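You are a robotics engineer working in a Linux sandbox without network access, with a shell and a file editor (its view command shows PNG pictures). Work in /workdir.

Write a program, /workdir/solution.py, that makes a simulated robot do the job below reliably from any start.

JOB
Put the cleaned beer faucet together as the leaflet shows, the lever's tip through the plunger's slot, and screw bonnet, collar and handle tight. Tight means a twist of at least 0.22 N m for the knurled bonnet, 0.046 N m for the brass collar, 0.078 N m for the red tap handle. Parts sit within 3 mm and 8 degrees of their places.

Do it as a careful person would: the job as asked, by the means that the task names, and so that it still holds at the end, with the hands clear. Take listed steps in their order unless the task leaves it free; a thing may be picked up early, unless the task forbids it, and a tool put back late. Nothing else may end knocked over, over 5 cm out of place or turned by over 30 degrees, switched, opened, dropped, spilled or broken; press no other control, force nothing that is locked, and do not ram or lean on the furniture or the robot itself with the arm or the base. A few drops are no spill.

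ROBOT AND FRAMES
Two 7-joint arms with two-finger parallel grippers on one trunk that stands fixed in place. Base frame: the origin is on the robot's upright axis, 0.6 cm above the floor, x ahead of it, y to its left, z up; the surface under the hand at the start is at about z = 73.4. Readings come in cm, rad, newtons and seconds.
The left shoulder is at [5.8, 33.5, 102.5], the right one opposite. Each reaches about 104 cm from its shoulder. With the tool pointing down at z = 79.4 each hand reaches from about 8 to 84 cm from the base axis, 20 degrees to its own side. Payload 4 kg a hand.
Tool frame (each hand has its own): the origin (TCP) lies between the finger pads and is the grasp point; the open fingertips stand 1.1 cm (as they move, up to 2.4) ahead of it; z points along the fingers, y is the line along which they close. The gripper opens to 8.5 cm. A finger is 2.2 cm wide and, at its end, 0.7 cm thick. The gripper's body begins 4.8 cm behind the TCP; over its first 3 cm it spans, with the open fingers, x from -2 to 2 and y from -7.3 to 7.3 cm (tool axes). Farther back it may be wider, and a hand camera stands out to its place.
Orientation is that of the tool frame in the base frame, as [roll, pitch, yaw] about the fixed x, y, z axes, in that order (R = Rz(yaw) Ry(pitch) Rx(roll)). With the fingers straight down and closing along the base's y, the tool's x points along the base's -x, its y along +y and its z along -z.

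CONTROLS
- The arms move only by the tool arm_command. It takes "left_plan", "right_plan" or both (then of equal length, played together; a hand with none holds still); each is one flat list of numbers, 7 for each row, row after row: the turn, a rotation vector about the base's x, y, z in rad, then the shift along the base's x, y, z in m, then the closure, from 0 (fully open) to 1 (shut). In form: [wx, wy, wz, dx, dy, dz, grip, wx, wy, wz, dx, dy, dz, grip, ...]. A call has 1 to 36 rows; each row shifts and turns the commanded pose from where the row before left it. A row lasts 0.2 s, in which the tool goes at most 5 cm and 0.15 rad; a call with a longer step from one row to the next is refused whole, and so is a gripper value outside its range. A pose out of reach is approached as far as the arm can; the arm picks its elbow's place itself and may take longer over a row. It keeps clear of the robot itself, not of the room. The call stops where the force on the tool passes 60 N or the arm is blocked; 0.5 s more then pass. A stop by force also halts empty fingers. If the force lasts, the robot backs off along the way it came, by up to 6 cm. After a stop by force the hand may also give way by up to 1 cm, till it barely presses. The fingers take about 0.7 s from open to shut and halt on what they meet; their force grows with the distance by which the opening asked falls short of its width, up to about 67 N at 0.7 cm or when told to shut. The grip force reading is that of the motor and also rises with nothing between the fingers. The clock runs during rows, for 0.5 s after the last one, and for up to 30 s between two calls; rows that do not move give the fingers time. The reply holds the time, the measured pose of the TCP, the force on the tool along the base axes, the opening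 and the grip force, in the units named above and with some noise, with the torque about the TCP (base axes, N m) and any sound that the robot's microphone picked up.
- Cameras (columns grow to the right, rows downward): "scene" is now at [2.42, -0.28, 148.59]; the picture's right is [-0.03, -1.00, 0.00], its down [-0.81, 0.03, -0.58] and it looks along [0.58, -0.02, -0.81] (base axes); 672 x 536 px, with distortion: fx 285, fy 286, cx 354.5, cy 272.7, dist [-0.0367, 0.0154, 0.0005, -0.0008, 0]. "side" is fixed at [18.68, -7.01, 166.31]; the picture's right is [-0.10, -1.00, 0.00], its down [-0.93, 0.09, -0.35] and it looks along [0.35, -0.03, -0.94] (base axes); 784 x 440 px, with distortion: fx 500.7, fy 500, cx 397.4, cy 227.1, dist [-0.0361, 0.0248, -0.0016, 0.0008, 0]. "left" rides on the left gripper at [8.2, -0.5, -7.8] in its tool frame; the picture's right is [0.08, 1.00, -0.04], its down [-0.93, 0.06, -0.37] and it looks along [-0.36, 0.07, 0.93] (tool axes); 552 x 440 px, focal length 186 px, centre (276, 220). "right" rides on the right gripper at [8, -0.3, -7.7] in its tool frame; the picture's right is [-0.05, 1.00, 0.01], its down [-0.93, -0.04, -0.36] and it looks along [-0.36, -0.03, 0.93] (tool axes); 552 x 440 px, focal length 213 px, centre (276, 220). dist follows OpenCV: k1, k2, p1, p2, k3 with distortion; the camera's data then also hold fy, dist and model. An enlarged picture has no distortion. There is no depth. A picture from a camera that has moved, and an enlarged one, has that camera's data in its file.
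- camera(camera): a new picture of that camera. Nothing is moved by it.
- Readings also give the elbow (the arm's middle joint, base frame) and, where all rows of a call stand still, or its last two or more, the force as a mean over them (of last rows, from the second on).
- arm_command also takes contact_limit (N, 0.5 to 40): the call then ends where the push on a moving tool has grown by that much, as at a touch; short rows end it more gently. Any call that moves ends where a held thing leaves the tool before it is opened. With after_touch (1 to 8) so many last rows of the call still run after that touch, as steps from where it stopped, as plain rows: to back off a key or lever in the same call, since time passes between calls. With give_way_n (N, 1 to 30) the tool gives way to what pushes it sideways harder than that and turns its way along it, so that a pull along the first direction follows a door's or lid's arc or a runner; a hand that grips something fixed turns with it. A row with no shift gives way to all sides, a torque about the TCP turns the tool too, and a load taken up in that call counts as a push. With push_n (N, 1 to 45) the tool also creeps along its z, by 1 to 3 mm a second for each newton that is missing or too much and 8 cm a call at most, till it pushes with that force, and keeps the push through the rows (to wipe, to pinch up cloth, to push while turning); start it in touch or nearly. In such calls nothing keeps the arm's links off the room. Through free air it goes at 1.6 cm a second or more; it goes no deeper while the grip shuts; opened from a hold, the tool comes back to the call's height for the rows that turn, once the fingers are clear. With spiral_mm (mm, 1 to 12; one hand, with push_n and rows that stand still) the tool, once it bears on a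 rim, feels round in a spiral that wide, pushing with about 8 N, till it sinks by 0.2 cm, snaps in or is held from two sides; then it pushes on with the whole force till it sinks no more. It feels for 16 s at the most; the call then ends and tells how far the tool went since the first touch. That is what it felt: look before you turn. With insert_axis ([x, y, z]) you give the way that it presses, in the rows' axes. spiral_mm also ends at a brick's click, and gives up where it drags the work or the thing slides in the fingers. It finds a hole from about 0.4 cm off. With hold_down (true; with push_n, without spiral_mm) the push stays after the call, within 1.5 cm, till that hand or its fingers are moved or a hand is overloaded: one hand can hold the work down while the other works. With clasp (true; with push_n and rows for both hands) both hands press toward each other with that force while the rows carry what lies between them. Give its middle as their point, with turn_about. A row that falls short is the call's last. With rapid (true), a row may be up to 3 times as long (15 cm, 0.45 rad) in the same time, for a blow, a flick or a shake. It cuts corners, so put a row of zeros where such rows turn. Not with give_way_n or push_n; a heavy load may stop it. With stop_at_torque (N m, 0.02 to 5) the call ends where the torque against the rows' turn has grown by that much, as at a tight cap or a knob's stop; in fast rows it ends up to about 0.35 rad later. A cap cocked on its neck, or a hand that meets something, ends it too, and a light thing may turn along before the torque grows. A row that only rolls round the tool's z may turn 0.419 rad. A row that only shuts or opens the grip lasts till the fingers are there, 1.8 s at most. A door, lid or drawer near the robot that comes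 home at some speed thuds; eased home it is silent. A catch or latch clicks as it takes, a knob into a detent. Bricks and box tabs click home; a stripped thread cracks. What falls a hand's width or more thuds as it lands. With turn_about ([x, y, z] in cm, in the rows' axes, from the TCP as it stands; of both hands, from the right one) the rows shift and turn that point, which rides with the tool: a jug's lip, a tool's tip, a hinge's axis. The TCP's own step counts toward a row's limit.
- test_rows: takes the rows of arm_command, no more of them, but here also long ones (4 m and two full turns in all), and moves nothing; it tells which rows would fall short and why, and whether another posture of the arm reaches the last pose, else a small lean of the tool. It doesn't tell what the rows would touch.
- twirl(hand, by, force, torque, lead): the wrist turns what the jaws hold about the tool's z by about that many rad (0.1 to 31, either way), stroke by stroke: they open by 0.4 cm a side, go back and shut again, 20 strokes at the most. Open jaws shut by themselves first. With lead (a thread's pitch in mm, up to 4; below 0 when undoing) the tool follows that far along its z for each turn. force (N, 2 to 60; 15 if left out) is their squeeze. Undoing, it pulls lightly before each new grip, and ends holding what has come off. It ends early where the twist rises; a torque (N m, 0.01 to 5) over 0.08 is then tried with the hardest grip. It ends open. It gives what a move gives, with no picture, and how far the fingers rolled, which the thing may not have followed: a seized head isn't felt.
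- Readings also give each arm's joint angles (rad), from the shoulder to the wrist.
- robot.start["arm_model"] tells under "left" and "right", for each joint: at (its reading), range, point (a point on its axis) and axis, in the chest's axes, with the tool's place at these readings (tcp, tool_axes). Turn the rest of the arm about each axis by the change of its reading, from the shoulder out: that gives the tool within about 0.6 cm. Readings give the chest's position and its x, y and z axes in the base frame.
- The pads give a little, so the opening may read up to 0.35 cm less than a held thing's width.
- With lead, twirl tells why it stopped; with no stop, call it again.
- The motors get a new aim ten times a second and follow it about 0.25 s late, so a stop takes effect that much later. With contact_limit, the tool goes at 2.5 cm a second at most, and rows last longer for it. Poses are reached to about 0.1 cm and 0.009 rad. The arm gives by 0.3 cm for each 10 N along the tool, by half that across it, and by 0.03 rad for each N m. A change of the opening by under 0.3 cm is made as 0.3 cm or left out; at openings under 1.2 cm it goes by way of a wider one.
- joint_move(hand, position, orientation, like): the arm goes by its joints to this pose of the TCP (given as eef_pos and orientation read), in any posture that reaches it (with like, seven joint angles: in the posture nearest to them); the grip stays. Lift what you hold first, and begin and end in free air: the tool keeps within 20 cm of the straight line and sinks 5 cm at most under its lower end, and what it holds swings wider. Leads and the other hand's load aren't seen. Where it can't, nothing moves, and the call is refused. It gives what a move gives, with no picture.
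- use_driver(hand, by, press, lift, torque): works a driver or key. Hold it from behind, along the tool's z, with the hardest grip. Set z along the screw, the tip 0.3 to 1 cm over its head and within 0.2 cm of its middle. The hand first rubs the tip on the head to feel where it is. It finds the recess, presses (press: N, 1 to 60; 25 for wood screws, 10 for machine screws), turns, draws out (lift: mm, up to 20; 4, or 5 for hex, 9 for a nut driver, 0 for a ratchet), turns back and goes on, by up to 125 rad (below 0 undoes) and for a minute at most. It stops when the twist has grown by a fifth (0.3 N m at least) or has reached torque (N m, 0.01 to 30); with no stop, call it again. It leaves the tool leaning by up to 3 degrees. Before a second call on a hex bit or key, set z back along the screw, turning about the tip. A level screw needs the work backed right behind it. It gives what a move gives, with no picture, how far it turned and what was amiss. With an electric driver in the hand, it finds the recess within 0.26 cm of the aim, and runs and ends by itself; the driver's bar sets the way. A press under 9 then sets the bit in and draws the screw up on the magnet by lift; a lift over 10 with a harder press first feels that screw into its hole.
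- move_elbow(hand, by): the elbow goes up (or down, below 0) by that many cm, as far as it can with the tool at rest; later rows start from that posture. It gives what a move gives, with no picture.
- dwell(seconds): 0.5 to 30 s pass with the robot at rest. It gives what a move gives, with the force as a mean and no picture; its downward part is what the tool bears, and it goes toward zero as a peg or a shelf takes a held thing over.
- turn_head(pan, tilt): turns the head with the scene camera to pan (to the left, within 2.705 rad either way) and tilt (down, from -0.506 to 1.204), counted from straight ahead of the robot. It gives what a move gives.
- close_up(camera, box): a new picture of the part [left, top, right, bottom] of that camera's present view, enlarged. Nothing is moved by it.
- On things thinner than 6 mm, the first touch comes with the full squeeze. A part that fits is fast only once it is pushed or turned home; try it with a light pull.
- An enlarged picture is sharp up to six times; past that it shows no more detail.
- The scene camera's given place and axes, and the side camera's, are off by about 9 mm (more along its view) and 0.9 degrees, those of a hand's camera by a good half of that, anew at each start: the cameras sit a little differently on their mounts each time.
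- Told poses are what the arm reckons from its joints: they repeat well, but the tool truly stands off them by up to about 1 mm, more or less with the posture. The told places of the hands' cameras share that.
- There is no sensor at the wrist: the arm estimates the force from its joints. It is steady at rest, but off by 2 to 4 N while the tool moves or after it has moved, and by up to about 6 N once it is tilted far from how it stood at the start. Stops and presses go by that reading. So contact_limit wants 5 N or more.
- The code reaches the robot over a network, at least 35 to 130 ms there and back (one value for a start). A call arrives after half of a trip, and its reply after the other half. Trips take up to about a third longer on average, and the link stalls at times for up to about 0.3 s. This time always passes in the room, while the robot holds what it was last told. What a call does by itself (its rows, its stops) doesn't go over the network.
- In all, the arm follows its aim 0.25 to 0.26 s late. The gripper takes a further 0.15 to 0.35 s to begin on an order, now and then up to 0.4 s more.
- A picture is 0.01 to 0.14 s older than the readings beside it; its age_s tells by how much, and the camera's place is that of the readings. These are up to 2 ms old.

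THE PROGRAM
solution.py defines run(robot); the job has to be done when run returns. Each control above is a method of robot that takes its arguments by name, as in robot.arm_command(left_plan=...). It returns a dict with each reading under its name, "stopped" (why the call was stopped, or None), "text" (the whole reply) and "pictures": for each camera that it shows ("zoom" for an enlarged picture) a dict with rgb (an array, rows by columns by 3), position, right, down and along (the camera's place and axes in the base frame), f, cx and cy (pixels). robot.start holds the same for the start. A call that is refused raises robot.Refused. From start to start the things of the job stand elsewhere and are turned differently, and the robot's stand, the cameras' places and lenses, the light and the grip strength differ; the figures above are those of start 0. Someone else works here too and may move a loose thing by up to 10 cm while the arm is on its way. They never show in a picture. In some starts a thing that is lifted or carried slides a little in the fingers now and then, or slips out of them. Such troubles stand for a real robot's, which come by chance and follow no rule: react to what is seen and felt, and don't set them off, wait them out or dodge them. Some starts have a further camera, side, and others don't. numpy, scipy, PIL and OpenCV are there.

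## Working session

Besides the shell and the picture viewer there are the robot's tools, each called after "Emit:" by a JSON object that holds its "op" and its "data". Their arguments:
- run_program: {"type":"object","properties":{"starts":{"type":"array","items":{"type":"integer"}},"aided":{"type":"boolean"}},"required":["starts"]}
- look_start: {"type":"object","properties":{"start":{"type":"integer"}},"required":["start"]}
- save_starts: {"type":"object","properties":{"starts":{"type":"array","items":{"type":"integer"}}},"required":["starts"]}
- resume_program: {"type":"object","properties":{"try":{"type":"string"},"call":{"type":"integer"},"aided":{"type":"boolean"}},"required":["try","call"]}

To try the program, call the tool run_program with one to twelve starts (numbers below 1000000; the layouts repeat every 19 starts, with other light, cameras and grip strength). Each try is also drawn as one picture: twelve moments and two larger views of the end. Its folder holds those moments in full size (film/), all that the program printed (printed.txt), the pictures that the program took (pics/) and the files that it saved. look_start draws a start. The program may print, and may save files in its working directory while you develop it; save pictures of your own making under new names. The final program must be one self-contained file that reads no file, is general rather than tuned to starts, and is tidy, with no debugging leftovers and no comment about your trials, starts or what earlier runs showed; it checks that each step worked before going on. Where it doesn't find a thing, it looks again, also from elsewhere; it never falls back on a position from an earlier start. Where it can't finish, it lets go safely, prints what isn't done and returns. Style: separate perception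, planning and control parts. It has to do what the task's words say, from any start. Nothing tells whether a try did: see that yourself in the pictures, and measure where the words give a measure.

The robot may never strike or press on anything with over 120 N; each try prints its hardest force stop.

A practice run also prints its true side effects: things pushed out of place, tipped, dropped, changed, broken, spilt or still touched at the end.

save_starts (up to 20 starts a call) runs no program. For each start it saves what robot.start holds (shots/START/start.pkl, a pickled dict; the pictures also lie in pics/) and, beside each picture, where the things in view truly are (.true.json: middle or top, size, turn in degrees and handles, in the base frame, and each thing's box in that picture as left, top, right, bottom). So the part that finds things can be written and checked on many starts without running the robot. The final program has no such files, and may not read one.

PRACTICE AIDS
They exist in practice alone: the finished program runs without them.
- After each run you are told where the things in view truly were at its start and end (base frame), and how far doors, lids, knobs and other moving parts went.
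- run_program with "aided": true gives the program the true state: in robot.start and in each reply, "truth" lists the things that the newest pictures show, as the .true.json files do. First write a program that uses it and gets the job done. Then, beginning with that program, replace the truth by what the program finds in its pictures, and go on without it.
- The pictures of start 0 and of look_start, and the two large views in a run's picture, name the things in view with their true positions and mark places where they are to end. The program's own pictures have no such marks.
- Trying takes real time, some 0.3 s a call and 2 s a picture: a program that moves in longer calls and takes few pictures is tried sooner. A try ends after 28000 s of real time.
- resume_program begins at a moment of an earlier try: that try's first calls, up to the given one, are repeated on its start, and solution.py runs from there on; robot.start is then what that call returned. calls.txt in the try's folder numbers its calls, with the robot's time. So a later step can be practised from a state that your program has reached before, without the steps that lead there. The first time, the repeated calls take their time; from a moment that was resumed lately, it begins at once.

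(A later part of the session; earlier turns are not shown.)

```bash
cd /workdir && ls && wc -l src/*.py && cat src/m_job.py
```

```text
__pycache__
dev
layouts.txt
log.txt
pics
runs
shots
solution.py
src
src_old
start0
tmp
   69 src/a_head.py
  212 src/b_solids.py
  159 src/c_kit.py
  129 src/d_view.py
   95 src/e_fit.py
   86 src/f_search.py
  270 src/g_bench.py
  298 src/h_plan.py
  218 src/k_arm.py
  385 src/m_job.py
 1921 total
# ======================================================================================
# Control: the job
# ======================================================================================

class Assembly:
    TABLE = 73.4  # about where the table is, until the faucet is measured
    TRIES = 10    # for each part

    def __init__(self, robot):
        self.head = Head(robot)
        self.arms = [Arm(robot, side) for side in ("left", "right")]
        self.arm = None    # the arm at work
        self.held = None   # the part in its fingers, in the tool's frame
        self.bench = self.pan = self.first_views = None
        self.grasps, self.finds = [], []  # what has been tried for the present part

    def fit(self, part):
        """Put a part on and screw it down; after a setback, look anew and try again."""
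        self.grasps, self.finds = [], []
        for attempt in range(self.TRIES):
            try:
                if attempt or part not in self.bench.parts:
                    self.recover(part)
                if part not in self.bench.fitted:
                    self.pick(part)
                    self.insert(part)
                if part.torque:
                    self.tighten(part)
                return
            except Setback as why:
                print(f"Setback with the {part.name}: {why}.")
        raise Setback(f"the {part.name} didn't go on in {self.TRIES} tries")

    # ---- getting about

    def park(self, *arms):
        for arm in arms or self.arms:
            if not arm.parked:
                if self.bench:
                    arm.go(overhead(arm, arm.pose, self.bench.ceiling()), rest=0)
                arm.park()

    def travel(self, arm, hand):
        """Go over everything to above the pose."""
        self.park(*(other for other in self.arms if other is not arm))
        self.arm, ceiling = arm, self.bench.ceiling()
        arm.go(overhead(arm, arm.pose, ceiling, self.held), overhead(arm, hand, ceiling, self.held))

    # ---- looking round

    def table_views(self):
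        return [self.head.look(turn(Z * self.pan) @ [59, y, self.TABLE], 23) for y in (30, 0, -30)]

    def survey(self):
        """Find the faucet, set the three cameras right, and find the parts."""
        self.park()
        for self.pan in (0.0, -0.35, 0.35):
            tag("survey")  # DEV
            self.head.turn(self.pan)
            self.first_views = self.table_views()
            rough = spot(FAUCET, self.first_views, self.TABLE + FAUCET_HEIGHT, growth=0.045)
            close_view = self.head.look(rough.middle, 10)
            rough = fit(rough, [close_view], (0.3, 0.3, 0), 0.02 * Z, 0.02)
            show("rough", rough)  # DEV
            if rough.support > Bench.FOUND:
                self.bench = Bench(rough)
                faucet = self.look_closer(rough)
                show("faucet", faucet)  # DEV
                if faucet.support > Bench.FOUND:
                    register(close_view, rough, faucet)
                    self.bench = Bench(faucet)
                    self.take_stock(self.first_views)
                    return
        raise Setback("the faucet isn't to be seen")

    def look_closer(self, faucet):
        far, near = sorted(self.arms, key=lambda arm: -length(faucet.position - arm.shoulder))
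        self.calibrate(far, faucet)
        self.park()
        self.calibrate(near, faucet)
        near.opening, views = near.OPEN, []
        tag("faucet")  # DEV
        for offset in ((-7, 0, 10), (0, -6 * near.sign, 10), (3, 3 * near.sign, 10)):
            near.go(within_reach(near, pose(faucet.position + offset, pointing_down(1.6 * near.sign))))
            views.append(near.look(faucet.position - 3 * Z, 7.5))
        self.park()
        return measure_faucet(faucet, views)

    def calibrate(self, arm, faucet):
        """Let a hand's camera look at its own fingers, with the table as a background."""
        tag("fingers")  # DEV
        for ahead, aside, yaw in ((-10, 12, 1.2), (-4, 6, 2.0), (-12, 0, 1.6)):
            arm.go(within_reach(arm, pose(faucet.position + [ahead, aside * arm.sign, 13],
                                          pointing_down(yaw * arm.sign))))
            arm.mount, views = Mount(), []
            for opening, sides in ((arm.OPEN, (-1, 1)), (2.0, (0,))):
                arm.jaws(opening)
                for side in sides:
                    pad = arm.pose.at([0.3, side * (opening / 2 + 0.3), fingertip_reach(opening) - 2])
                    views.append((arm.width, arm.look(pad, 2.5)))
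            if calibrate(arm.mount, views) > Bench.SURE:
                note("mount", arm.side, arm.mount.error)  # DEV
                return
        raise Setback(f"the {arm.side} camera doesn't make out its fingers")

    def take_stock(self, views):
        """Find the stands, and on them the parts that are not on the faucet."""
        bench = self.bench
        tag("stock")  # DEV
        bench.find_stands(views, self.head.look(bench.faucet.position + 22 * X, 38))
        bench.parts = {part: body for part, body in bench.parts.items() if part in bench.fitted}
        for name, reach in (("board", 11), ("rest", 4)):
            if name in bench.stands:
                view = self.head.look(bench.stands[name].position + 2 * Z, 11)
                if name == "board":
                    bench.follow_board(view)
                for part in (HANDLE, BONNET, LEVER, BLUE_WASHER, BLACK_WASHER, COLLAR, PLUNGER):
                    if part.stand == name and part not in bench.fitted:
                        found = bench.find(part, view, bench.stands[name].position, reach)
                        if found:
                            bench.parts[part] = found

    # ---- after a setback

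    def recover(self, part):
        """Get the hand free, and know again where the part is."""
        tag("recover " + part.name)  # DEV
        if self.free_hand(part):
            return
        last, faucet = self.bench.parts.get(part), self.bench.faucet
        if last and length(level(last.middle - faucet.position)) < 8:
            for _ in self.hover(faucet.position + [(0, 0, 0), (-6, 0, 0)]):
                if self.inspect(part) is not None:
                    return
        self.search_for(part)

    def free_hand(self, part):
        """Let go of whatever is in the fingers; tells whether the part was set down on the table."""
        if self.held and self.arm.holds and not self.bench.engages(part, self.held.riding(self.arm)):
            self.put_down(part)
            return True
        if self.arm and not self.arm.parked:
            self.let_go(part)
        return False

    def put_down(self, part):
        arm, bench = self.arm, self.bench
        place = plan_placing(arm, part, self.held, bench, ON_TABLE)
        if not place:
            place = self.held.riding(pose(free_spot(bench, part), pointing_down(1.6 * arm.sign)))
            place = place.moved(Z * (bench.table - place.skin[:, 2].min()))
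        hand = carrier(self.held, place)
        self.travel(arm, hand)
        arm.go(hand.moved(1.5 * Z), contact_limit=15)
        arm.play([hand.moved(-0.5 * Z)], step=0.2, contact_limit=7)
        self.let_go(part)

    def hover(self, points):
        """Bring a hand over each of the points in turn, where there is room."""
        for point in points:
            look = plan_look(self.arms, point, self.bench)
            if look:
                self.travel(*look)
                yield self.arm

    def search_for(self, part):
        """Look for a part all over the table. A find that led to nothing before counts less."""
        bench, best = self.bench, None
        self.park()
        views = self.table_views()
        self.take_stock(views)
        for found in filter(None, self.sightings(part, views)):
            found.support *= 0.7 ** sum(length(found.middle - other.middle) < 0.7 for other in self.finds)
            best = best_of([best, found])
            if best.support > bench.SURE:
                break
        if not best:
            raise Setback(f"the {part.name} isn't to be seen")
        show(part.name, best); true(part.name)  # DEV
        bench.parts[part] = best
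        self.finds.append(best)

    def sightings(self, part, views):
        """Finds of a part: on its stand, where the table has changed, behind things, anywhere."""
        bench = self.bench
        yield bench.parts.pop(part, None)
        tag("search " + part.name)  # DEV
        for place in changes(self.first_views, views, bench.table + 0.5)[:10]:
            yield bench.find(part, self.head.look(place, 8), place, 6)
        foot = bench.faucet.at(-Z * FAUCET_HEIGHT)
        for place in (foot, *(stand.position for stand in bench.stands.values() if stand.solids is not LEAFLET)):
            for arm in self.hover(place + [(6, 7, 0), (6, -7, 0)]):
                yield bench.find(part, arm.look(place, 12), place, 12)
        self.park()
        for place in foot + grid(18, (18, 36, 0)):
            yield bench.find(part, self.head.look(place, 11), place, 10)

    # ---- taking a part

    def approach(self, part):
        """Go over the part and look at it, until it is where it was expected; gives pose and width."""
        bench, failed = self.bench, list(self.grasps)
        for _ in range(4):
            planned = bench.parts[part]
            arm, grasp = plan_pick(self.arms, part, bench, failed)
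            self.grasps.append(grasp.hand)
            held, arm.opening = planned.seen_from(grasp.hand), grasp.width + SPARE
            self.travel(arm, backed_off(grasp.hand))
            bench.follow_parts(part, arm.look(planned.middle, 8))
            if much_the_same(bench.parts[part], planned):
                arm.go(within_reach(arm, backed_off(carrier(held, bench.parts[part]))), contact_limit=12)
                bench.pinpoint(part, arm.look(bench.parts[part].middle, 1.5 + planned.extent))
                hand = carrier(held, bench.parts[part])
                if much_the_same(bench.parts[part], planned) and reaches(arm, hand):
                    return hand, grasp.width
        raise Setback("it doesn't keep still")

    def pick(self, part):
        """Take the part and draw it clear of what it rests on."""
        tag("pick " + part.name)  # DEV
        hand, width = self.approach(part)
        arm, bench, body = self.arm, self.bench, self.bench.parts[part]
        arm.go(backed_off(hand, LIFT - 1), hand, step=0.5, contact_limit=10)
        arm.settle(np.zeros(3), hand.position)
        if part in WASHERS and body.position[2] < bench.ground(body.middle) + 0.4:
            arm.touch_down()
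        held = body.seen_from(arm)
        arm.jaws(max(width - part.squeeze, 0))
        true(part.name)  # DEV
        if not -0.2 < arm.width - width < 0.25:
            raise Setback(f"the jaws closed to {arm.width:.1f} cm, not to {width:.1f}")
        self.held = held.moved(-Y * held.at(Z * part.hold)[1])
        del bench.parts[part]
        if bench.engages(part, body):
            self.draw_out(part)
        else:
            arm.go(within_reach(arm, arm.aim.moved(Z * LIFT)), step=0.5, contact_limit=20)

    def draw_out(self, part):
        arm, clear = self.arm, self.bench.goal(part, part.mouth + 1)
        way = -clear.axis * self.held.riding(arm).seen_from(clear).position[2]
        arm.go(arm.pose.moved(way), step=0.5, contact_limit=20)

    # ---- putting it on

    def line_up(self, part):
        """Bring the held part before its seat and look at both; gives the seat and the entry point."""
        arm, bench = self.arm, self.bench
        for _ in range(3):
            seat = plan_placing(arm, part, self.held, bench, ON_FAUCET)
            if not seat:
                raise Setback("it can't be put on as it is held")
            spin = seat.seen_from(bench.goal(part, 0)).axes
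            waiting = bench.goal(part, part.mouth + part.stand_off, spin)
            hand, middle = carrier(self.held, waiting), bench.goal(part, part.mouth / 2).position
            self.travel(arm, min((hand.moved(side * 4 * hand.axes[:, 1]) for side in (-1, 1)),
                                 key=lambda hand: length(wrist(arm, hand))))
            views = [arm.look(middle, 4.2)]
            arm.go(within_reach(arm, hand))
            views.append(arm.look(middle, 4.2))
            if not arm.holds:
                raise Setback("it has left the fingers")
            self.held = in_hand(part, self.held, arm.look_at(self.held.riding(arm)))
            true(part.name); show(part.name, self.held.riding(arm))  # DEV
            for view in views:
                view.load = self.held.riding(view.hand)
            bench.follow_faucet(views)
            if angle_of(self.held.riding(arm), waiting) < (0.15 if part is PLUNGER else 0.1):
                entry = bench.stem_top(views) if part.mouth == STEM_TOP else bench.goal(part, part.mouth).position
                return bench.goal(part, release_point(part, self.held), spin), entry
        raise Setback("it keeps sliding in the fingers")

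    def insert(self, part):
        """Slide the held part home, let go of it, and see that it sits there."""
        arm = self.arm
        tag("insert " + part.name)  # DEV
        for last_try in (False, True):
            seat, entry = self.line_up(part)
            home = carrier(self.held, seat)
            before = home.moved(entry - seat.position + 0.4 * seat.axis)
            arm.go(before, contact_limit=12)
            arm.settle(self.held.position, before.at(self.held.position))
            overshoot = 0.2 * (release_point(part, self.held) == part.seat)
            home = home.moved(arm.aim.position - before.position - overshoot * seat.axis)
            self.push(arm.aim.moved(-0.8 * seat.axis), home)
            if not self.reached(part, seat):
                arm.feel_in(-seat.axis)
            if part is LEVER and not self.reached(part, seat):
                self.find_slot(seat)
            if self.reached(part, seat):
                break
            if last_try:
                raise Setback("it doesn't go home")
            self.draw_out(part)
        self.let_go(part)
        self.inspect(part)
        if part not in self.bench.fitted:
            raise Setback("it isn't seen to sit right")

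    def push(self, *stations):
        self.arm.play(stations, step=0.3, rest=2, contact_limit=8)
        if not self.arm.holds:
            raise Setback("it has left the fingers")

    def reached(self, part, seat):
        note("at", self.held.riding(self.arm).seen_from(seat).position)  # DEV
        return self.held.riding(self.arm).seen_from(seat).position[2] < part.leeway

    def find_slot(self, seat):
        """Turn the lever in the neck, step by step, until its blade goes through the plunger's slot."""
        arm, lever = self.arm, self.held.riding(self.arm)
        if not self.bench.engages(LEVER, lever):
            return
        surroundings = Surroundings(self.bench, but=LEVER)
        for steps in (1, *range(2, -11, -1), *range(-11, 12)):
            hand = carrier(self.held, lever.moved(spin=0.25 * steps * seat.axis))
            if strain(arm, hand) + surroundings.crowding(hand, arm.width) < np.inf:
                arm.play([arm.aim.moved(0.3 * Z), hand.moved(0.3 * Z)])
                self.push(hand.moved(Z * (seat.position[2] - lever.position[2] - 0.2)))
                if self.reached(LEVER, seat):
                    return

    def let_go(self, part):
        """Open the jaws and draw the hand back."""
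        arm, bench = self.arm, self.bench
        if self.held:
            bench.parts[part], self.held = self.held.riding(arm), None
        arm.jaws(min(max(part.width * bench.scale, arm.width * arm.holds) + SPARE, arm.OPEN))
        back = bench.goal(part, 0).axis * (part is PLUNGER and length(arm.position - bench.faucet.position) < 7)
        arm.go(within_reach(arm, backed_off(arm.pose).moved(back)), step=1.5)

    def inspect(self, part):
        """Look how far along its way in a part sits."""
        along = self.bench.review(part, self.arm.look(self.bench.goal(part, 3).position, 4.5))
        note("along", part.name, along); true(part.name)  # DEV
        return along

    # ---- screwing it down

    def tighten(self, part):
        """Screw a part down until it is seen to be home and stands the torque twice running."""
        bench = self.bench
        tag("tighten " + part.name)  # DEV
        arm, spin = plan_twirl(self.arms, part, bench)
        arm.opening = part.width * bench.scale + SPARE
        self.travel(arm, twirling_pose(part, bench, part.seat, spin))
        firm = met = False
        for _ in range(7):
            along = self.inspect(part)
            if part not in bench.fitted:
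                raise Setback("it isn't seen on its thread")
            if firm and along < part.tight + 0.2:
                self.let_go(part)
                return
            hand = twirling_pose(part, bench, max(along, part.tight), spin)
            arm.go(hand, step=0.5, contact_limit=10)
            arm.settle(np.zeros(3), hand.position)
            if firm:  # it has bound half way
                arm.twirl(-9, 2 * part.torque)
                arm.jaws(part.width * bench.scale + SPARE)
            met_before = met and not firm
            rolled, met = arm.twirl(31, part.torque)
            firm = met and (met_before or rolled < 0.3)
        raise Setback("it doesn't screw down")


def run(robot):
    job, done = Assembly(robot), []
    JOB[0] = job  # DEV
    part = PARTS[0]
    try:
        job.survey()
        for part in PARTS:
            job.fit(part)
            done.append(part)
        print("The faucet is together; bonnet, collar and handle are tight.")
    except Setback as why:
        print(f"Stopped: {why}. Not done: {', '.join(left.name for left in PARTS if left not in done)}.")
    finally:
        try:
            if part not in done:
                job.free_hand(part)
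            job.park()
        except Setback as why:
            print(f"The hands couldn't be taken away: {why}.")
```

```bash
cd /workdir && cat src/k_arm.py && cat dev/hooks.py dev/e14.py dev/e15.py dev/e16.py dev/mk.sh
```

```text
# ======================================================================================
# Control: the arms and the cameras
# ======================================================================================

def lens_of(picture):
    return picture["f"], np.array([picture["cx"], picture["cy"]]), np.array(np.shape(picture["rgb"])[1::-1])


def zoom_box(lens, seen, span):
    """The part of a camera's view that holds `span` cm round a point given in its axes."""
    f, centre, size = lens
    middle = centre + f * seen[:2] / seen[2]
    zoom = np.clip(size[1] * seen[2] ** 2 / (2 * span * f * length(seen)), 1.05, 6)
    half = size / zoom / 2
    middle = np.clip(middle, half, size - half)
    return [float(v) for v in (*(middle - half), *(middle + half))]


class Head:
    """The scene camera on the head."""

    def __init__(self, robot):
        self.robot, self.mount, self.picture = robot, Mount(), None

    def turn(self, pan):
        self.robot.turn_head(pan=pan, tilt=0.9)
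        self.picture = self.robot.camera(camera="scene")["pictures"]["scene"]

    def look(self, point, span):
        """An enlarged picture that shows at least `span` cm round the point."""
        eye, axes = View(self.picture, Mount()).pose()
        box = zoom_box(lens_of(self.picture), (point - eye) @ axes, span)
        picture = self.robot.close_up(camera="scene", box=box)["pictures"]["zoom"]
        view = View(picture, self.mount)
        keep(None, view, picture)  # DEV
        return view


class Arm:
    """One arm with its gripper and its camera."""

    OPEN = 8.5
    EASY_POSTURE = [-0.6, 0.35, 0.0, 1.65, 0.0, 1.15, 1.55]
    STEP = 0.1  # the arm takes up its aim in steps of this length

    def __init__(self, robot, side):
        self.robot, self.side = robot, side
        self.sign = 1 if side == "left" else -1
        self.shoulder = np.array(robot.start["chest position"]) + [5.8, 33.5 * self.sign, 0]
        self.mount, self.camera_seats = Mount(), []
        self._read(robot.start)
        self.aim, self.opening = self.pose, min(self.width, self.OPEN)
        picture = robot.start["pictures"].get(side) or robot.camera(camera=side)["pictures"][side]
        self.lens = lens_of(picture)
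        self._view(picture)

    # ---- readings

    @property
    def pose(self):
        return pose(self.position, self.axes)

    @property
    def holds(self):
        """Whether something keeps the jaws from closing as far as they were told."""
        return self.width > self.opening + 0.2

    @property
    def parked(self):
        return self.position[1] * self.sign > 56 and self.position[2] > 98

    def _read(self, reply):
        def reading(name):
            return np.array(reply[f"{self.side}_{name}"], float)

        self.position, self.width = reading("eef_pos"), float(reading("width"))
        self.axes = Rotation.from_euler("xyz", reading("orientation")).as_matrix()
        self.force = reading("mean force" if f"{self.side}_mean force" in reply else "force")
        self.joints = reading("joint angles")

    def _call(self, control, **arguments):
        try:
            reply = control(**arguments)
        except self.robot.Refused as why:
            raise Setback(f"the robot refused: {why}") from None
        self._read(reply)
        trace(self, reply, arguments)  # DEV
        return reply

    # ---- camera

    def _view(self, picture):
        view = View(picture, self.mount)
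        self.camera_seats.append(self.axes.T @ np.c_[view.told_axes, view.told_position - self.position])
        seat = np.median(self.camera_seats, axis=0)
        self.camera = pose(seat[:, 3], Rotation.from_matrix(seat[:, :3]).as_matrix())
        hand = carrier(self.camera, pose(view.told_position, view.told_axes))
        view.hand = Body(gripper(round(self.width, 1)), hand.position, hand.axes)
        keep(self, view, picture)  # DEV
        return view

    def look(self, point, span):
        """An enlarged picture that shows at least `span` cm round the point."""
        seen = (self.camera.riding(self).local(point) - self.mount.error[:3]) @ turn(self.mount.error[3:])
        reply = self.robot.close_up(camera=self.side, box=zoom_box(self.lens, seen, span))
        return self._view(reply["pictures"]["zoom"])

    def look_at(self, body):
        """An enlarged picture of a whole body."""
        eye, sights = self.camera.riding(self).position, body.skin
        middle = unit(unit(sights - eye).min(axis=0) + unit(sights - eye).max(axis=0))
        return self.look(eye + 10 * middle, 0.9 + 10 * np.linalg.norm(unit(sights - eye) - middle, axis=1).max())

    # ---- moves

    def _split(self, hand, roll):
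        """An orientation as a lean off the vertical and a yaw, with the wrist rolled about so far."""
        lean = turn_between(-Z, hand.axis)
        about = heading(wrist(self, hand)) + self.sign * roll
        return np.r_[turn_vector(lean), about + wrapped(heading(-(lean.T @ hand.axes)[:, 0]) - about)]

    def _rows(self, stations, step):
        """Rows that lead the aim through the stations, never past the wrist's end stop."""
        rows, start = [], self._split(self.aim, np.pi - self.joints[6])
        for before, after in zip([self.aim, *stations], stations):
            end, axes, way = self._split(after, 2.7), before.axes, after.position - before.position
            if abs(wrapped(end[3] - start[3])) < 0.2 and length(level(way)) < 8:
                end[3] = start[3] + wrapped(end[3] - start[3])
            swing = length((end - start)[:3]) + abs(end[3] - start[3])
            count = int(np.ceil(max(length(way) / step, swing / 0.14, 1)))
            for between in np.linspace(start, end, count + 1)[1:]:
                following = turn(between[:3]) @ pointing_down(between[3])
                rows.append(np.r_[turn_vector(following @ axes.T), way / count / 100])
                axes = following
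            start = end
        return rows

    def play(self, stations=(), step=4.0, rest=1, **options):
        """Go through the stations and stand still for some rows; tells why it stopped early, if so."""
        rows = self._rows(stations, step) + [np.zeros(6)] * rest
        closure = np.clip(1 - self.opening / self.OPEN, 0, 1)
        for first in range(0, len(rows), 36):
            plan = [float(v) for row in rows[first:first + 36] for v in (*row, closure)]
            stopped = self._call(self.robot.arm_command, **{f"{self.side}_plan": plan}, **options)["stopped"]
            if stopped:
                self.aim = self.pose
                return stopped
        self.aim = stations[-1] if stations else self.aim
        return None

    def go(self, *stations, step=4.0, **options):
        """Go through stations in free air."""
        for route in (stations, stations[-1:]):
            stopped = self.play(route, step, **options)
            if stopped:
                raise Setback(stopped)
            miss = self.aim.seen_from(self)
            if length(miss.position) < 0.3 and length(turn_vector(miss.axes)) < 0.04:
                return
            self.aim = self.pose
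        raise Setback(f"the {self.side} hand fell short of its goal")

    def park(self):
        """Go aside, out of the way of the other arm and out of the head's sight, elbow up."""
        aside = pose([40, 58 * self.sign, 100], pointing_down(2.2 * self.sign))
        if abs(self.joints - self.EASY_POSTURE)[[2, 4]].max() < 0.8 and self.joints[1] > 0:
            self.go(aside)
            return
        for station in (None, aside, pose([32, 36 * self.sign, 104], aside.axes)):
            if station:
                self.play([station])
            try:
                self._call(self.robot.joint_move, hand=self.side, position=aside.position.tolist(),
                           orientation=Rotation.from_matrix(aside.axes).as_euler("xyz").tolist(),
                           like=self.EASY_POSTURE)
                return
            except Setback:
                continue
            finally:
                self.aim = self.pose
        self.go(aside)

    def settle(self, point, target):
        """Bring a point that rides with the tool as close to its target as the arm's steps allow."""
        for _ in range(4):
            miss = target - self.pose.at(point)
            if abs(miss).max() < 0.6 * self.STEP:
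                return
            slack = np.clip(self.aim.position - self.position, -0.7 * self.STEP, 0.7 * self.STEP)
            self.aim = pose(self.position + slack, self.aim.axes)
            steps = np.where(abs(miss) < 0.6 * self.STEP, 0, np.round(miss / self.STEP))
            self.go(pose(self.position + self.STEP * steps, self.aim.axes))

    def feel_in(self, direction):
        """Press lightly and feel round until the held part sinks in."""
        self.play(rest=3, push_n=8, spiral_mm=3, insert_axis=[float(v) for v in direction])
        self.aim = self.pose

    def touch_down(self):
        """Feel for the ground with the fingertips and stay just above it."""
        self.play([self.aim.moved(-0.8 * Z)], step=0.1, contact_limit=6)
        self.go(self.pose.moved(self.STEP * Z))

    def jaws(self, opening):
        self.opening = opening
        self.play(rest=3)

    def twirl(self, by, torque):
        """Screw what lies between the jaws; gives how far they rolled and whether the torque was met."""
        reply = self._call(self.robot.twirl, hand=self.side, by=by, force=15, torque=torque,
                           lead=float(np.copysign(1.5, by)))
        self.aim, self.opening = self.pose, self.width
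        why = reply["stopped"] or ""
        slipped = re.search(r"at about ([\d.]+) N m", why)
        met = float(slipped[1]) > 0.7 * torque if slipped else "torque asked" in why
        return abs(reply.get("fingers rolled", 0)), met



import pickle, time, traceback
np.set_printoptions(precision=3, suppress=True, linewidth=260)
_LOG=open('log.txt','w'); _print=print
def print(*a): _print(*a,file=_LOG,flush=True); _print(*a)
def note(*a): _print('   ',*a,file=_LOG,flush=True)
KEPT=[]; TAG=['']; TRUTH={}; NCALL=[0]
SKIP=('t:','left_','right_','chest','head pan','left joints','right joints')
def truth_in(r):
    for t in r.get('truth',[]) or []: TRUTH[t['name']]=t
def trace(arm, r, a):
    truth_in(r)
    extra=' | '.join(l for l in r['text'].split('\n') if not l.startswith(SKIP))
    opts={k:(np.round(v,3).tolist() if not isinstance(v,(str,bool)) else v) for k,v in a.items() if not k.endswith('_plan') and k!='hand'}
    plan=a.get(arm.side+'_plan'); d=''
    if plan: P=np.reshape(plan,(-1,7)); d='n%d d%s'%(len(P),np.round(P[:,3:6].sum(0)*100,2))
    s=arm._split(arm.pose,np.pi-arm.joints[6])
    _print(f"  [{r['t']:.1f}] {arm.side[0]} {d} {opts or ''} p{np.round(arm.position,2)} lean{np.round(s[:2],3)} yaw{s[3]:.3f} f{np.round(arm.force,1)} w{arm.width} g{r[arm.side+'_gripper_force']} {'J'+str(np.round(arm.joints,1)) if not plan or len(P)>9 else ''} {extra}",file=_LOG,flush=True)
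def keep(arm, view, picture):
    d={k:v for k,v in picture.items() if k!='rgb'}
    KEPT.append(dict(pic=d,tag=TAG[0],side=arm.side if arm else 'scene',p=arm.position if arm else None,R=arm.axes if arm else None,w=arm.width if arm else None,hand=(view.hand.position,view.hand.axes) if arm else None,e=view.mount.error.copy(),truth=dict(TRUTH),state=snapshot()))
    view.number=len(KEPT)-1; note('view',view.number,arm.side if arm else 'head')
JOB=[None]
def pack(b): return (b.position.tolist(),b.axes.tolist(),float(b.scale))
def snapshot():
    j=JOB[0]
    if not j or not j.bench: return None
    b=j.bench
    return dict(faucet=pack(b.faucet),table=float(b.table),stands={k:pack(v) for k,v in b.stands.items()},loose={k.name:pack(v) for k,v in b.parts.items()},fitted=[k.name for k in b.fitted],mounts=[a.mount.error.tolist() for a in j.arms]+[j.head.mount.error.tolist()],held=pack(j.held) if getattr(j,'held',None) else None)
def dump(): pickle.dump(KEPT,open('kept.pkl','wb')); note('cpu',time.process_time())
def tag(t): TAG[0]=t; _print('##',t,'cpu %.0f'%time.process_time(),file=_LOG,flush=True)
def show(name,b):
    t=TRUTH.get(name); P={p.name:p for p in PARTS}.get(name)
    err=' ERR%s'%np.round(b.at(Z*P.height/2)-t['centre'],2) if t and P else ''
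    note('FIT',name,b.position,'x',np.round(b.axes[:,0],2),'z',b.axis,'s%.3f sup%.2f'%(b.scale,b.support),*[np.round(x,2) for x in getattr(b,'detail',())],err); return b
def true(name):
    t=TRUTH.get(name); note('TRUE',name,t and (t['centre'],t['yaw'],t['tilt'],t['foot_top_z'])); return t

_look=Arm.look
def look(self,point,span):
    cu=self.robot.close_up
    class R:
        def close_up(_,**k): r=cu(**k); truth_in(r); return r
    robot,self.robot=self.robot,R()
    try: return _look(self,point,span)
    finally: self.robot=robot
Arm.look=look
_run=run
def run(robot):
    try: truth_in(robot.start); _run(robot)
    except Exception: print(traceback.format_exc()[-700:])
    finally: dump()
# Recovery test: each part is once let go a few cm over free table, in a tumbling pose.
import random
_run=run; _insert=Assembly.insert; DROPPED=set()
def insert(self, part):
    if part not in DROPPED:
        DROPPED.add(part); arm,bench=self.arm,self.bench
        rng=random.Random(int(bench.table*1000)+len(DROPPED))
        tag('drop '+part.name)
        spot=free_spot(bench,part); lean={PLUNGER:0.5,LEVER:0.5,HANDLE:0.6,COLLAR:0.98,BONNET:0.98}.get(part,0)
        S=Surroundings(bench,but=part)
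        for _ in range(3000):
            a=rng.uniform(0,6.3); axes=turn(lean*np.array([np.cos(a),np.sin(a),0]))@pointing_down(rng.uniform(0,6.3))
            if part is not PLUNGER and abs(axes[2,1])>0.1: continue
            hand=pose(spot,axes); low=min(hand.at(np.vstack([s.corners for s in (*gripper(4.0),HAND_CAMERA)]+[self.held.skin]))[:,2])
            hand=hand.moved(Z*(bench.table+0.8-low)+level(spot-self.held.riding(hand).middle))
            if strain(arm,hand)<np.inf and strain(arm,hand.moved(12*Z))<np.inf and S.crowding(hand,4)<0.1:
                self.travel(arm,hand); arm.go(hand,contact_limit=12); o=arm.opening; arm.jaws(o+2); arm.go(arm.aim.moved(Z*7)); arm.jaws(o)
                raise Setback('test release')
    _insert(self,part)
Assembly.insert=insert
def run(robot):
    try: truth_in(robot.start); _run(robot)
    except Exception: print(traceback.format_exc()[-700:])
    finally: dump()
def run(robot):
    try:
        arm=Arm(robot,'right'); home=arm.pose; arm.opening=2.88
        def see():
            arm.look(arm.pose.at(2.2*Z),1.5); return TRUTH.get(NAME)
        for push,sq in ((3,0.5),(8,0.5),(8,0.15),(15,0.15),(8,1.0)):
            tag('try %s %s'%(push,sq)); t=see()
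            arm.jaws(2.88); arm.go(pose([t['centre'][0]+.05,t['centre'][1]-.03,77],home.axes),pose([t['centre'][0]+.05,t['centre'][1]-.03,75.9],home.axes))
            arm.play(rest=3,push_n=push); arm.aim=arm.pose
            arm.opening=1.88-sq; arm.play(rest=5,push_n=push); z=arm.position[2]; arm.aim=pose(arm.position,home.axes)
            why=arm.play([arm.aim.moved(1.2*Z)],step=0.4); w=[]; n=0
            while not why and n<12:
                t=see(); w.append('%.2f/%d/%d'%(arm.position[2]-t['centre'][2],t['tilt'],t['yaw']))
                why=arm.play(rest=6); n+=1
            t=see()
            print(push,sq,'z',z,'n',n,*w,bool(why),t and (t['centre'],t['tilt']))
    except Exception: print(traceback.format_exc()[-700:])
    finally: dump()
NAME='blue friction washer'
#!/bin/bash
cd /workdir; cat src/[a-z]_*.py dev/hooks.py "$@" > solution.py; python3 -m py_compile solution.py; date
```

```bash
cd /workdir && cat src/h_plan.py
```

```text
# ======================================================================================
# Planning
# ======================================================================================

UPPER_ARM, FOREARM, WRIST_TO_TCP, REACH = 42.1, 31.4, 30.95, 72.3
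SPARE = 1.0  # how much wider than a part the jaws open
LIFT = 4.2   # how far the hand rises to be clear of a part, or of its holder


def carrier(held, body):
    """The pose of the hand that brings a held body to the given place."""
    axes = body.axes @ held.axes.T
    return pose(body.position - axes @ held.position, axes)


def wrist(arm, hand):
    return hand.position - WRIST_TO_TCP * hand.axis - arm.shoulder


def reaches(arm, hand):
    return length(wrist(arm, hand)) < REACH + 0.3


def within_reach(arm, hand):
    """The pose, leaned outward as far as the arm needs to get there."""
    for _ in range(60):
        if reaches(arm, hand):
            break
        hand = hand.moved(spin=0.015 * unit(np.cross(hand.axis, hand.position - arm.shoulder)))
    return hand


def backed_off(hand, by=LIFT):
    """The pose raised in the plane of the pads, so that they slide past what lies between them."""
    closing = hand.axes[:, 1]
    return pose(hand.position + by * unit(Z - closing * closing[2]), hand.axes)


def strain(arm, hand):
    """How awkward a pose is for the arm; infinite if its joints can't do it."""
    way, lean = wrist(arm, hand), np.arccos(np.clip(-hand.axis[2], -1, 1))
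    span = length(way)
    if not 32 < span < REACH or lean > 1:
        return np.inf
    way = way / span
    dip = np.arccos((span ** 2 + FOREARM ** 2 - UPPER_ARM ** 2) / (2 * span * FOREARM))
    forearm = (way * np.cos(dip) - unit(Z - way * way[2]) * np.sin(dip)) @ hand.axes
    bend, roll = np.arccos(forearm[2]), arm.sign * heading(-forearm) % (2 * np.pi)
    elbow_ahead = (span * way - FOREARM * hand.axes @ forearm) @ unit(level(way))
    margin = min(bend - 0.42, 1.98 - bend, roll - 0.35, 5.25 - roll, (elbow_ahead - 3) / 30, (REACH - span) / 6)
    if margin < 0:
        return np.inf
    return 2 * lean + 0.04 * (roll - 2) ** 2 + 0.08 * max(span - 69, 0) + 12 * max(0.1 - margin, 0)


class Surroundings:
    """The things that a hand has to keep clear of."""

    def __init__(self, bench, but=None):
        self.bench, self.bodies = bench, bench.bodies(but)
        skins = [skin for body in self.bodies for skin in body.skins]
        self.points = np.vstack(skins)
        self.firsts = np.cumsum([0] + [len(skin) for skin in skins[:-1]])

    def crowding(self, hand, opening):
        """How cramped a pose is; infinite if the hand would touch something."""
        solids = gripper(round(opening, 1))
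        fingers, bulk = pads(round(opening, 1)) + solids[2:4], solids[4:] + [HAND_CAMERA]
        if min(hand.at(solid.corners)[:, 2].min() for solid in bulk) < self.bench.table + 0.8:
            return np.inf
        points = hand.local(self.points)
        gaps = np.ones(len(points))
        for group, margin in ((fingers, 0.9), (bulk, 3.0)):
            for solid in group:
                near = ((points - solid.middle) ** 2).sum(axis=1) < (solid.radius + margin) ** 2
                gaps[near] = np.minimum(gaps[near], solid.gaps(points[near]) / margin)
        gaps = np.minimum.reduceat(gaps, self.firsts)
        return np.inf if gaps.min() < 0.04 else float(np.sum((1 - gaps) ** 2))

    def blindness(self, hand, point):
        """A cost for a pose from above which the hand's camera can't see the point."""
        eye = hand.at(HAND_CAMERA.corners.max(axis=0) * [0.85, 0, 1]) + 3 * Z
        return 0.7 * any(body.hides(point[None], eye)[0] for body in self.bodies)


@dataclass
class Grasp:
    hand: Body    # the tool's pose
    width: float  # between the pads, once they have closed
    cost: float


@lru_cache(maxsize=64)
def fingertips(*openings):
    return np.vstack([pad.corners for opening in openings for pad in pads(round(opening, 1))])


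def thickness(held):
    """How far apart the pads are when they hold a body so."""
    x, y, z = held.skin.T
    return 2 * abs(y[(abs(x) < 1.05) & (z < 2.4)]).max(initial=0)


def hand_at(part, body, hold, axes, width):
    """The pose in which the pads close on a point of the part's axis."""
    return pose(body.at(Z * hold) + axes[:, 2] * (part.depth * body.scale - fingertip_reach(width)), axes)


def proper_holds(part, body):
    """The holds with which a part is best put on: place along it, the tool's axes, width."""
    if part is PLUNGER:
        spins, pitches = yaws(90), np.arange(-110, -69, 10)
    elif abs(body.axis[2]) > 0.9:
        spins, pitches = yaws(24), np.arange(-24, 25, 4)
    else:
        spins, pitches = [turn(Z * heading(body.axes[2])) @ spin for spin in yaws(2)], np.arange(-55, 56, 5)
    for pitch in turn(np.outer(np.radians(pitches), Y)):
        for spin in spins:
            yield part.hold, body.axes @ spin @ pitch @ DOWN, part.width * body.scale


def makeshift_holds(part, body):
    """Other holds, with which a part can at least be lifted out of an awkward place."""
    solid, bearing = part.solids[0], heading(body.axis)
    if abs(body.axis[2]) > 0.9:
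        holds = [(part.hold, yaw) for yaw in np.arange(24) * np.pi / 12]
    else:
        holds = [(hold, bearing + flip) for hold in np.arange(solid.bottom + 0.5, part.height) for flip in (0, np.pi)]
        holds += [(part.height / 2, bearing + side * np.pi / 2) for side in (-1, 1)]
    for hold, yaw in holds:
        for pitch in np.radians(np.arange(-54, 55, 9)):
            axes = pointing_down(yaw) @ turn(Y * pitch)
            yield hold, axes, thickness(body.seen_from(hand_at(part, body, hold, axes, part.width)))


def grasps(part, body, holds, bench):
    """The holds as grasps, with the fingertips raised off the ground and shifted where that helps."""
    for hold, axes, width in holds(part, body):
        if axes[2, 2] > -0.55 or width + SPARE > 8.5:
            continue
        target, tips = body.at(Z * hold), fingertips(round(width, 1), round(width + SPARE, 1))
        height = target[2] - bench.ground(target)
        for shift in (0, -0.4, 0.4, -0.8, 0.8) if height < 0.8 or holds is makeshift_holds else (0,):
            hand = pose(hand_at(part, body, hold, axes, width).position + shift * unit(level(axes[:, 0])), axes)
            rise = max((bench.ground(hand.at(tips)) + 0.12 - hand.at(tips)[:, 2]).max(), 0)
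            hand.position[2] += rise
            cover = -pads(0)[1].gaps(hand.local(target) * [1, 0, 1] + 0.32 * Y)
            if cover > min(0.1, height - 0.17) and (rise < 0.15 or abs(axes[2, 1]) < 0.04):
                yield Grasp(hand, width, 0.4 * abs(shift) + 0.05 * abs(hold - part.height / 2) - 2 * (cover - 0.33))


def release_point(part, held):
    """How far in a part is carried; one with fingertips beyond its foot slides the last bit."""
    return part.seat + max(0.08 - held.local(fingertips(part.width))[:, 2].min(), 0)


def seats(part, held, bench):
    """The places on the faucet that a held part can be put in."""
    if part is PLUNGER:  # only with its nose toward the hand's camera
        spins = [spin @ turn(Z * roll) for spin in yaws(2) for roll in (0, -0.16, 0.16) if held.axis[0] < 0]
    else:
        spins = yaws(24)
    return [bench.goal(part, release_point(part, held), spin) for spin in spins]


def free_spot(bench, part):
    """The point of the table before the faucet that is farthest from all other things."""
    points = bench.faucet.at(-Z * FAUCET_HEIGHT) - 5 * X + grid(2, (4, 16, 0))
    gaps = [np.linalg.norm(level(points - body.middle), axis=1) - body.extent
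            for body in bench.bodies(but=part) if body.solids is not LEAFLET]
    return points[np.min(gaps, axis=0).argmax()]


def standing_room(part, held, bench):
    """Places on the table where a part can stand."""
    foot = free_spot(bench, part)
    return [Body(part.solids, foot, spin, bench.scale) for spin in yaws(24) if not part.keyed]


def lying_room(part, held, bench):
    """Places on the table where a part can lie so that a hand gets at either end."""
    axes, height = lying(part)
    middle = free_spot(bench, part) + Z * height * bench.scale
    across = [bench.faucet.axes @ spin @ axes for spin in yaws(1 if part is PLUNGER else 2) if part not in WASHERS]
    return [Body(part.solids, middle - level(axes[:, 2]) * part.height / 2, axes @ spin, bench.scale)
            for axes in across for spin in yaws(24)]


def upside_down_room(part, held, bench):
    """Places on the table for a bonnet that can't be turned over where it lies."""
    foot = free_spot(bench, part) + Z * part.height * bench.scale
    return [Body(part.solids, foot, spin @ UPSIDE_DOWN, bench.scale) for spin in yaws(24) if part is BONNET]


ON_FAUCET, ON_TABLE = (seats,), (standing_room, lying_room, upside_down_room)


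def skew(part, place, bench):
    """How far the plunger's slot, or the lever's blade, is turned from the way it has to go."""
    if part is PLUNGER:
        return abs(wrapped(heading(place.axes[2]), np.pi))
    return abs(wrapped(heading(place.seen_from(bench.faucet).axes[:, 0]), np.pi)) * (part is LEVER)


def best_place(arm, part, held, places, surroundings, bound=np.inf):
    """The cost and the place at which a held part is best let go of, if under the bound."""
    options = []
    for place in places:
        hand, askew = carrier(held, place), 4 * skew(part, place, surroundings.bench)
        cost = strain(arm, hand)
        if cost + askew < bound:
            back = place.axis * (part.mouth + part.stand_off - part.seat) * place.scale
            options.append((askew + max(cost, strain(arm, pose(hand.position + back, hand.axes))), place, hand))
    best = bound, None
    for cost, place, hand in sorted(options, key=lambda option: option[0]):
        if cost >= best[0]:
            break
        cost += surroundings.crowding(hand.moved(0.5 * place.axis), thickness(held) + SPARE) / 4
        if cost < best[0]:
            best = cost, place
    return best


def plan_placing(arm, part, held, bench, kinds):
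    """The best place for a held part, of the first kind that the arm can get to; or None."""
    surroundings = Surroundings(bench, but=part)
    places = (best_place(arm, part, held, kind(part, held, bench), surroundings)[1] for kind in kinds)
    return next(filter(None, places), None)


def plan_pick(arms, part, bench, failed):
    """The arm and the grasp that best take a part to the faucet, or else to a handier place.

    Grasps from the same side as one of the failed ones count as worse.
    """
    body, surroundings = bench.parts[part], Surroundings(bench, but=part)

    @lru_cache
    def options(holds):
        found = [(grasp.cost + max(strain(arm, grasp.hand), strain(arm, backed_off(grasp.hand)))
                  + 0.4 * sum(grasp.hand.axes[:, 0] @ hand.axes[:, 0] > 0.8 for hand in failed), arm, grasp)
                 for grasp in grasps(part, body, holds, bench) for arm in arms]
        return sorted(found, key=lambda option: option[0])

    @lru_cache(maxsize=None)
    def hindrance(hand, width):
        cost = surroundings.crowding(hand, width + SPARE)
        return cost + (cost < np.inf and surroundings.blindness(hand, body.at(Z * part.hold)))

    for holds, kind in ((proper_holds, seats), *((makeshift_holds, kind) for kind in ON_FAUCET + ON_TABLE)):
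        best = np.inf, None, None
        for cost, arm, grasp in options(holds):
            if cost >= best[0]:
                break
            cost += hindrance(grasp.hand, grasp.width)
            if cost < best[0]:
                held = body.seen_from(grasp.hand)
                more, place = best_place(arm, part, held, kind(part, held, bench), surroundings, best[0] - cost)
                if place:
                    best = cost + more, arm, grasp
        if best[1]:
            note("plan", part.name, kind.__name__, best[0], best[1].side, best[1]._split(best[2].hand, 2.7), holds.__name__, best[2].width)  # DEV
            return best[1:]
    raise Setback(f"there is no way to take the {part.name}")


def twirling_pose(part, bench, along, spin):
    body = bench.goal(part, along, spin)
    return hand_at(part, body, part.hold, body.axes @ DOWN, part.width * bench.scale)


def plan_twirl(arms, part, bench):
    """The arm, and its turn about the stem, with which a part is best screwed down."""
    def cost(option):
        arm, spin = option
        hand = twirling_pose(part, bench, part.seat + 1, spin)
        return strain(arm, hand) + 0.005 * length(hand.position - arm.position)

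    best = min(((arm, spin) for arm in arms for spin in yaws(24)), key=cost)
    if cost(best) == np.inf:
        raise Setback(f"no hand reaches the {part.name} from above")
    return best


def plan_look(arms, point, bench):
    """The arm and the pose with which a hand hovers over a point; None if there is no room."""
    arm = min(arms, key=lambda arm: length(point - arm.shoulder))
    hand = overhead(arm, pose(point, pointing_down(1.6 * arm.sign)), bench.ceiling())
    return (arm, hand) if Surroundings(bench).crowding(hand, arm.opening) < 1 else None


def overhead(arm, hand, ceiling, load=None):
    """The pose raised until the hand and its load clear the ceiling."""
    points = [solid.corners for solid in (*gripper(round(arm.opening, 1)), HAND_CAMERA)]
    lowest = hand.at(np.vstack(points + ([load.skin] if load else [])))[:, 2].min()
    return within_reach(arm, hand.moved(Z * max(ceiling - lowest, 0)))
```

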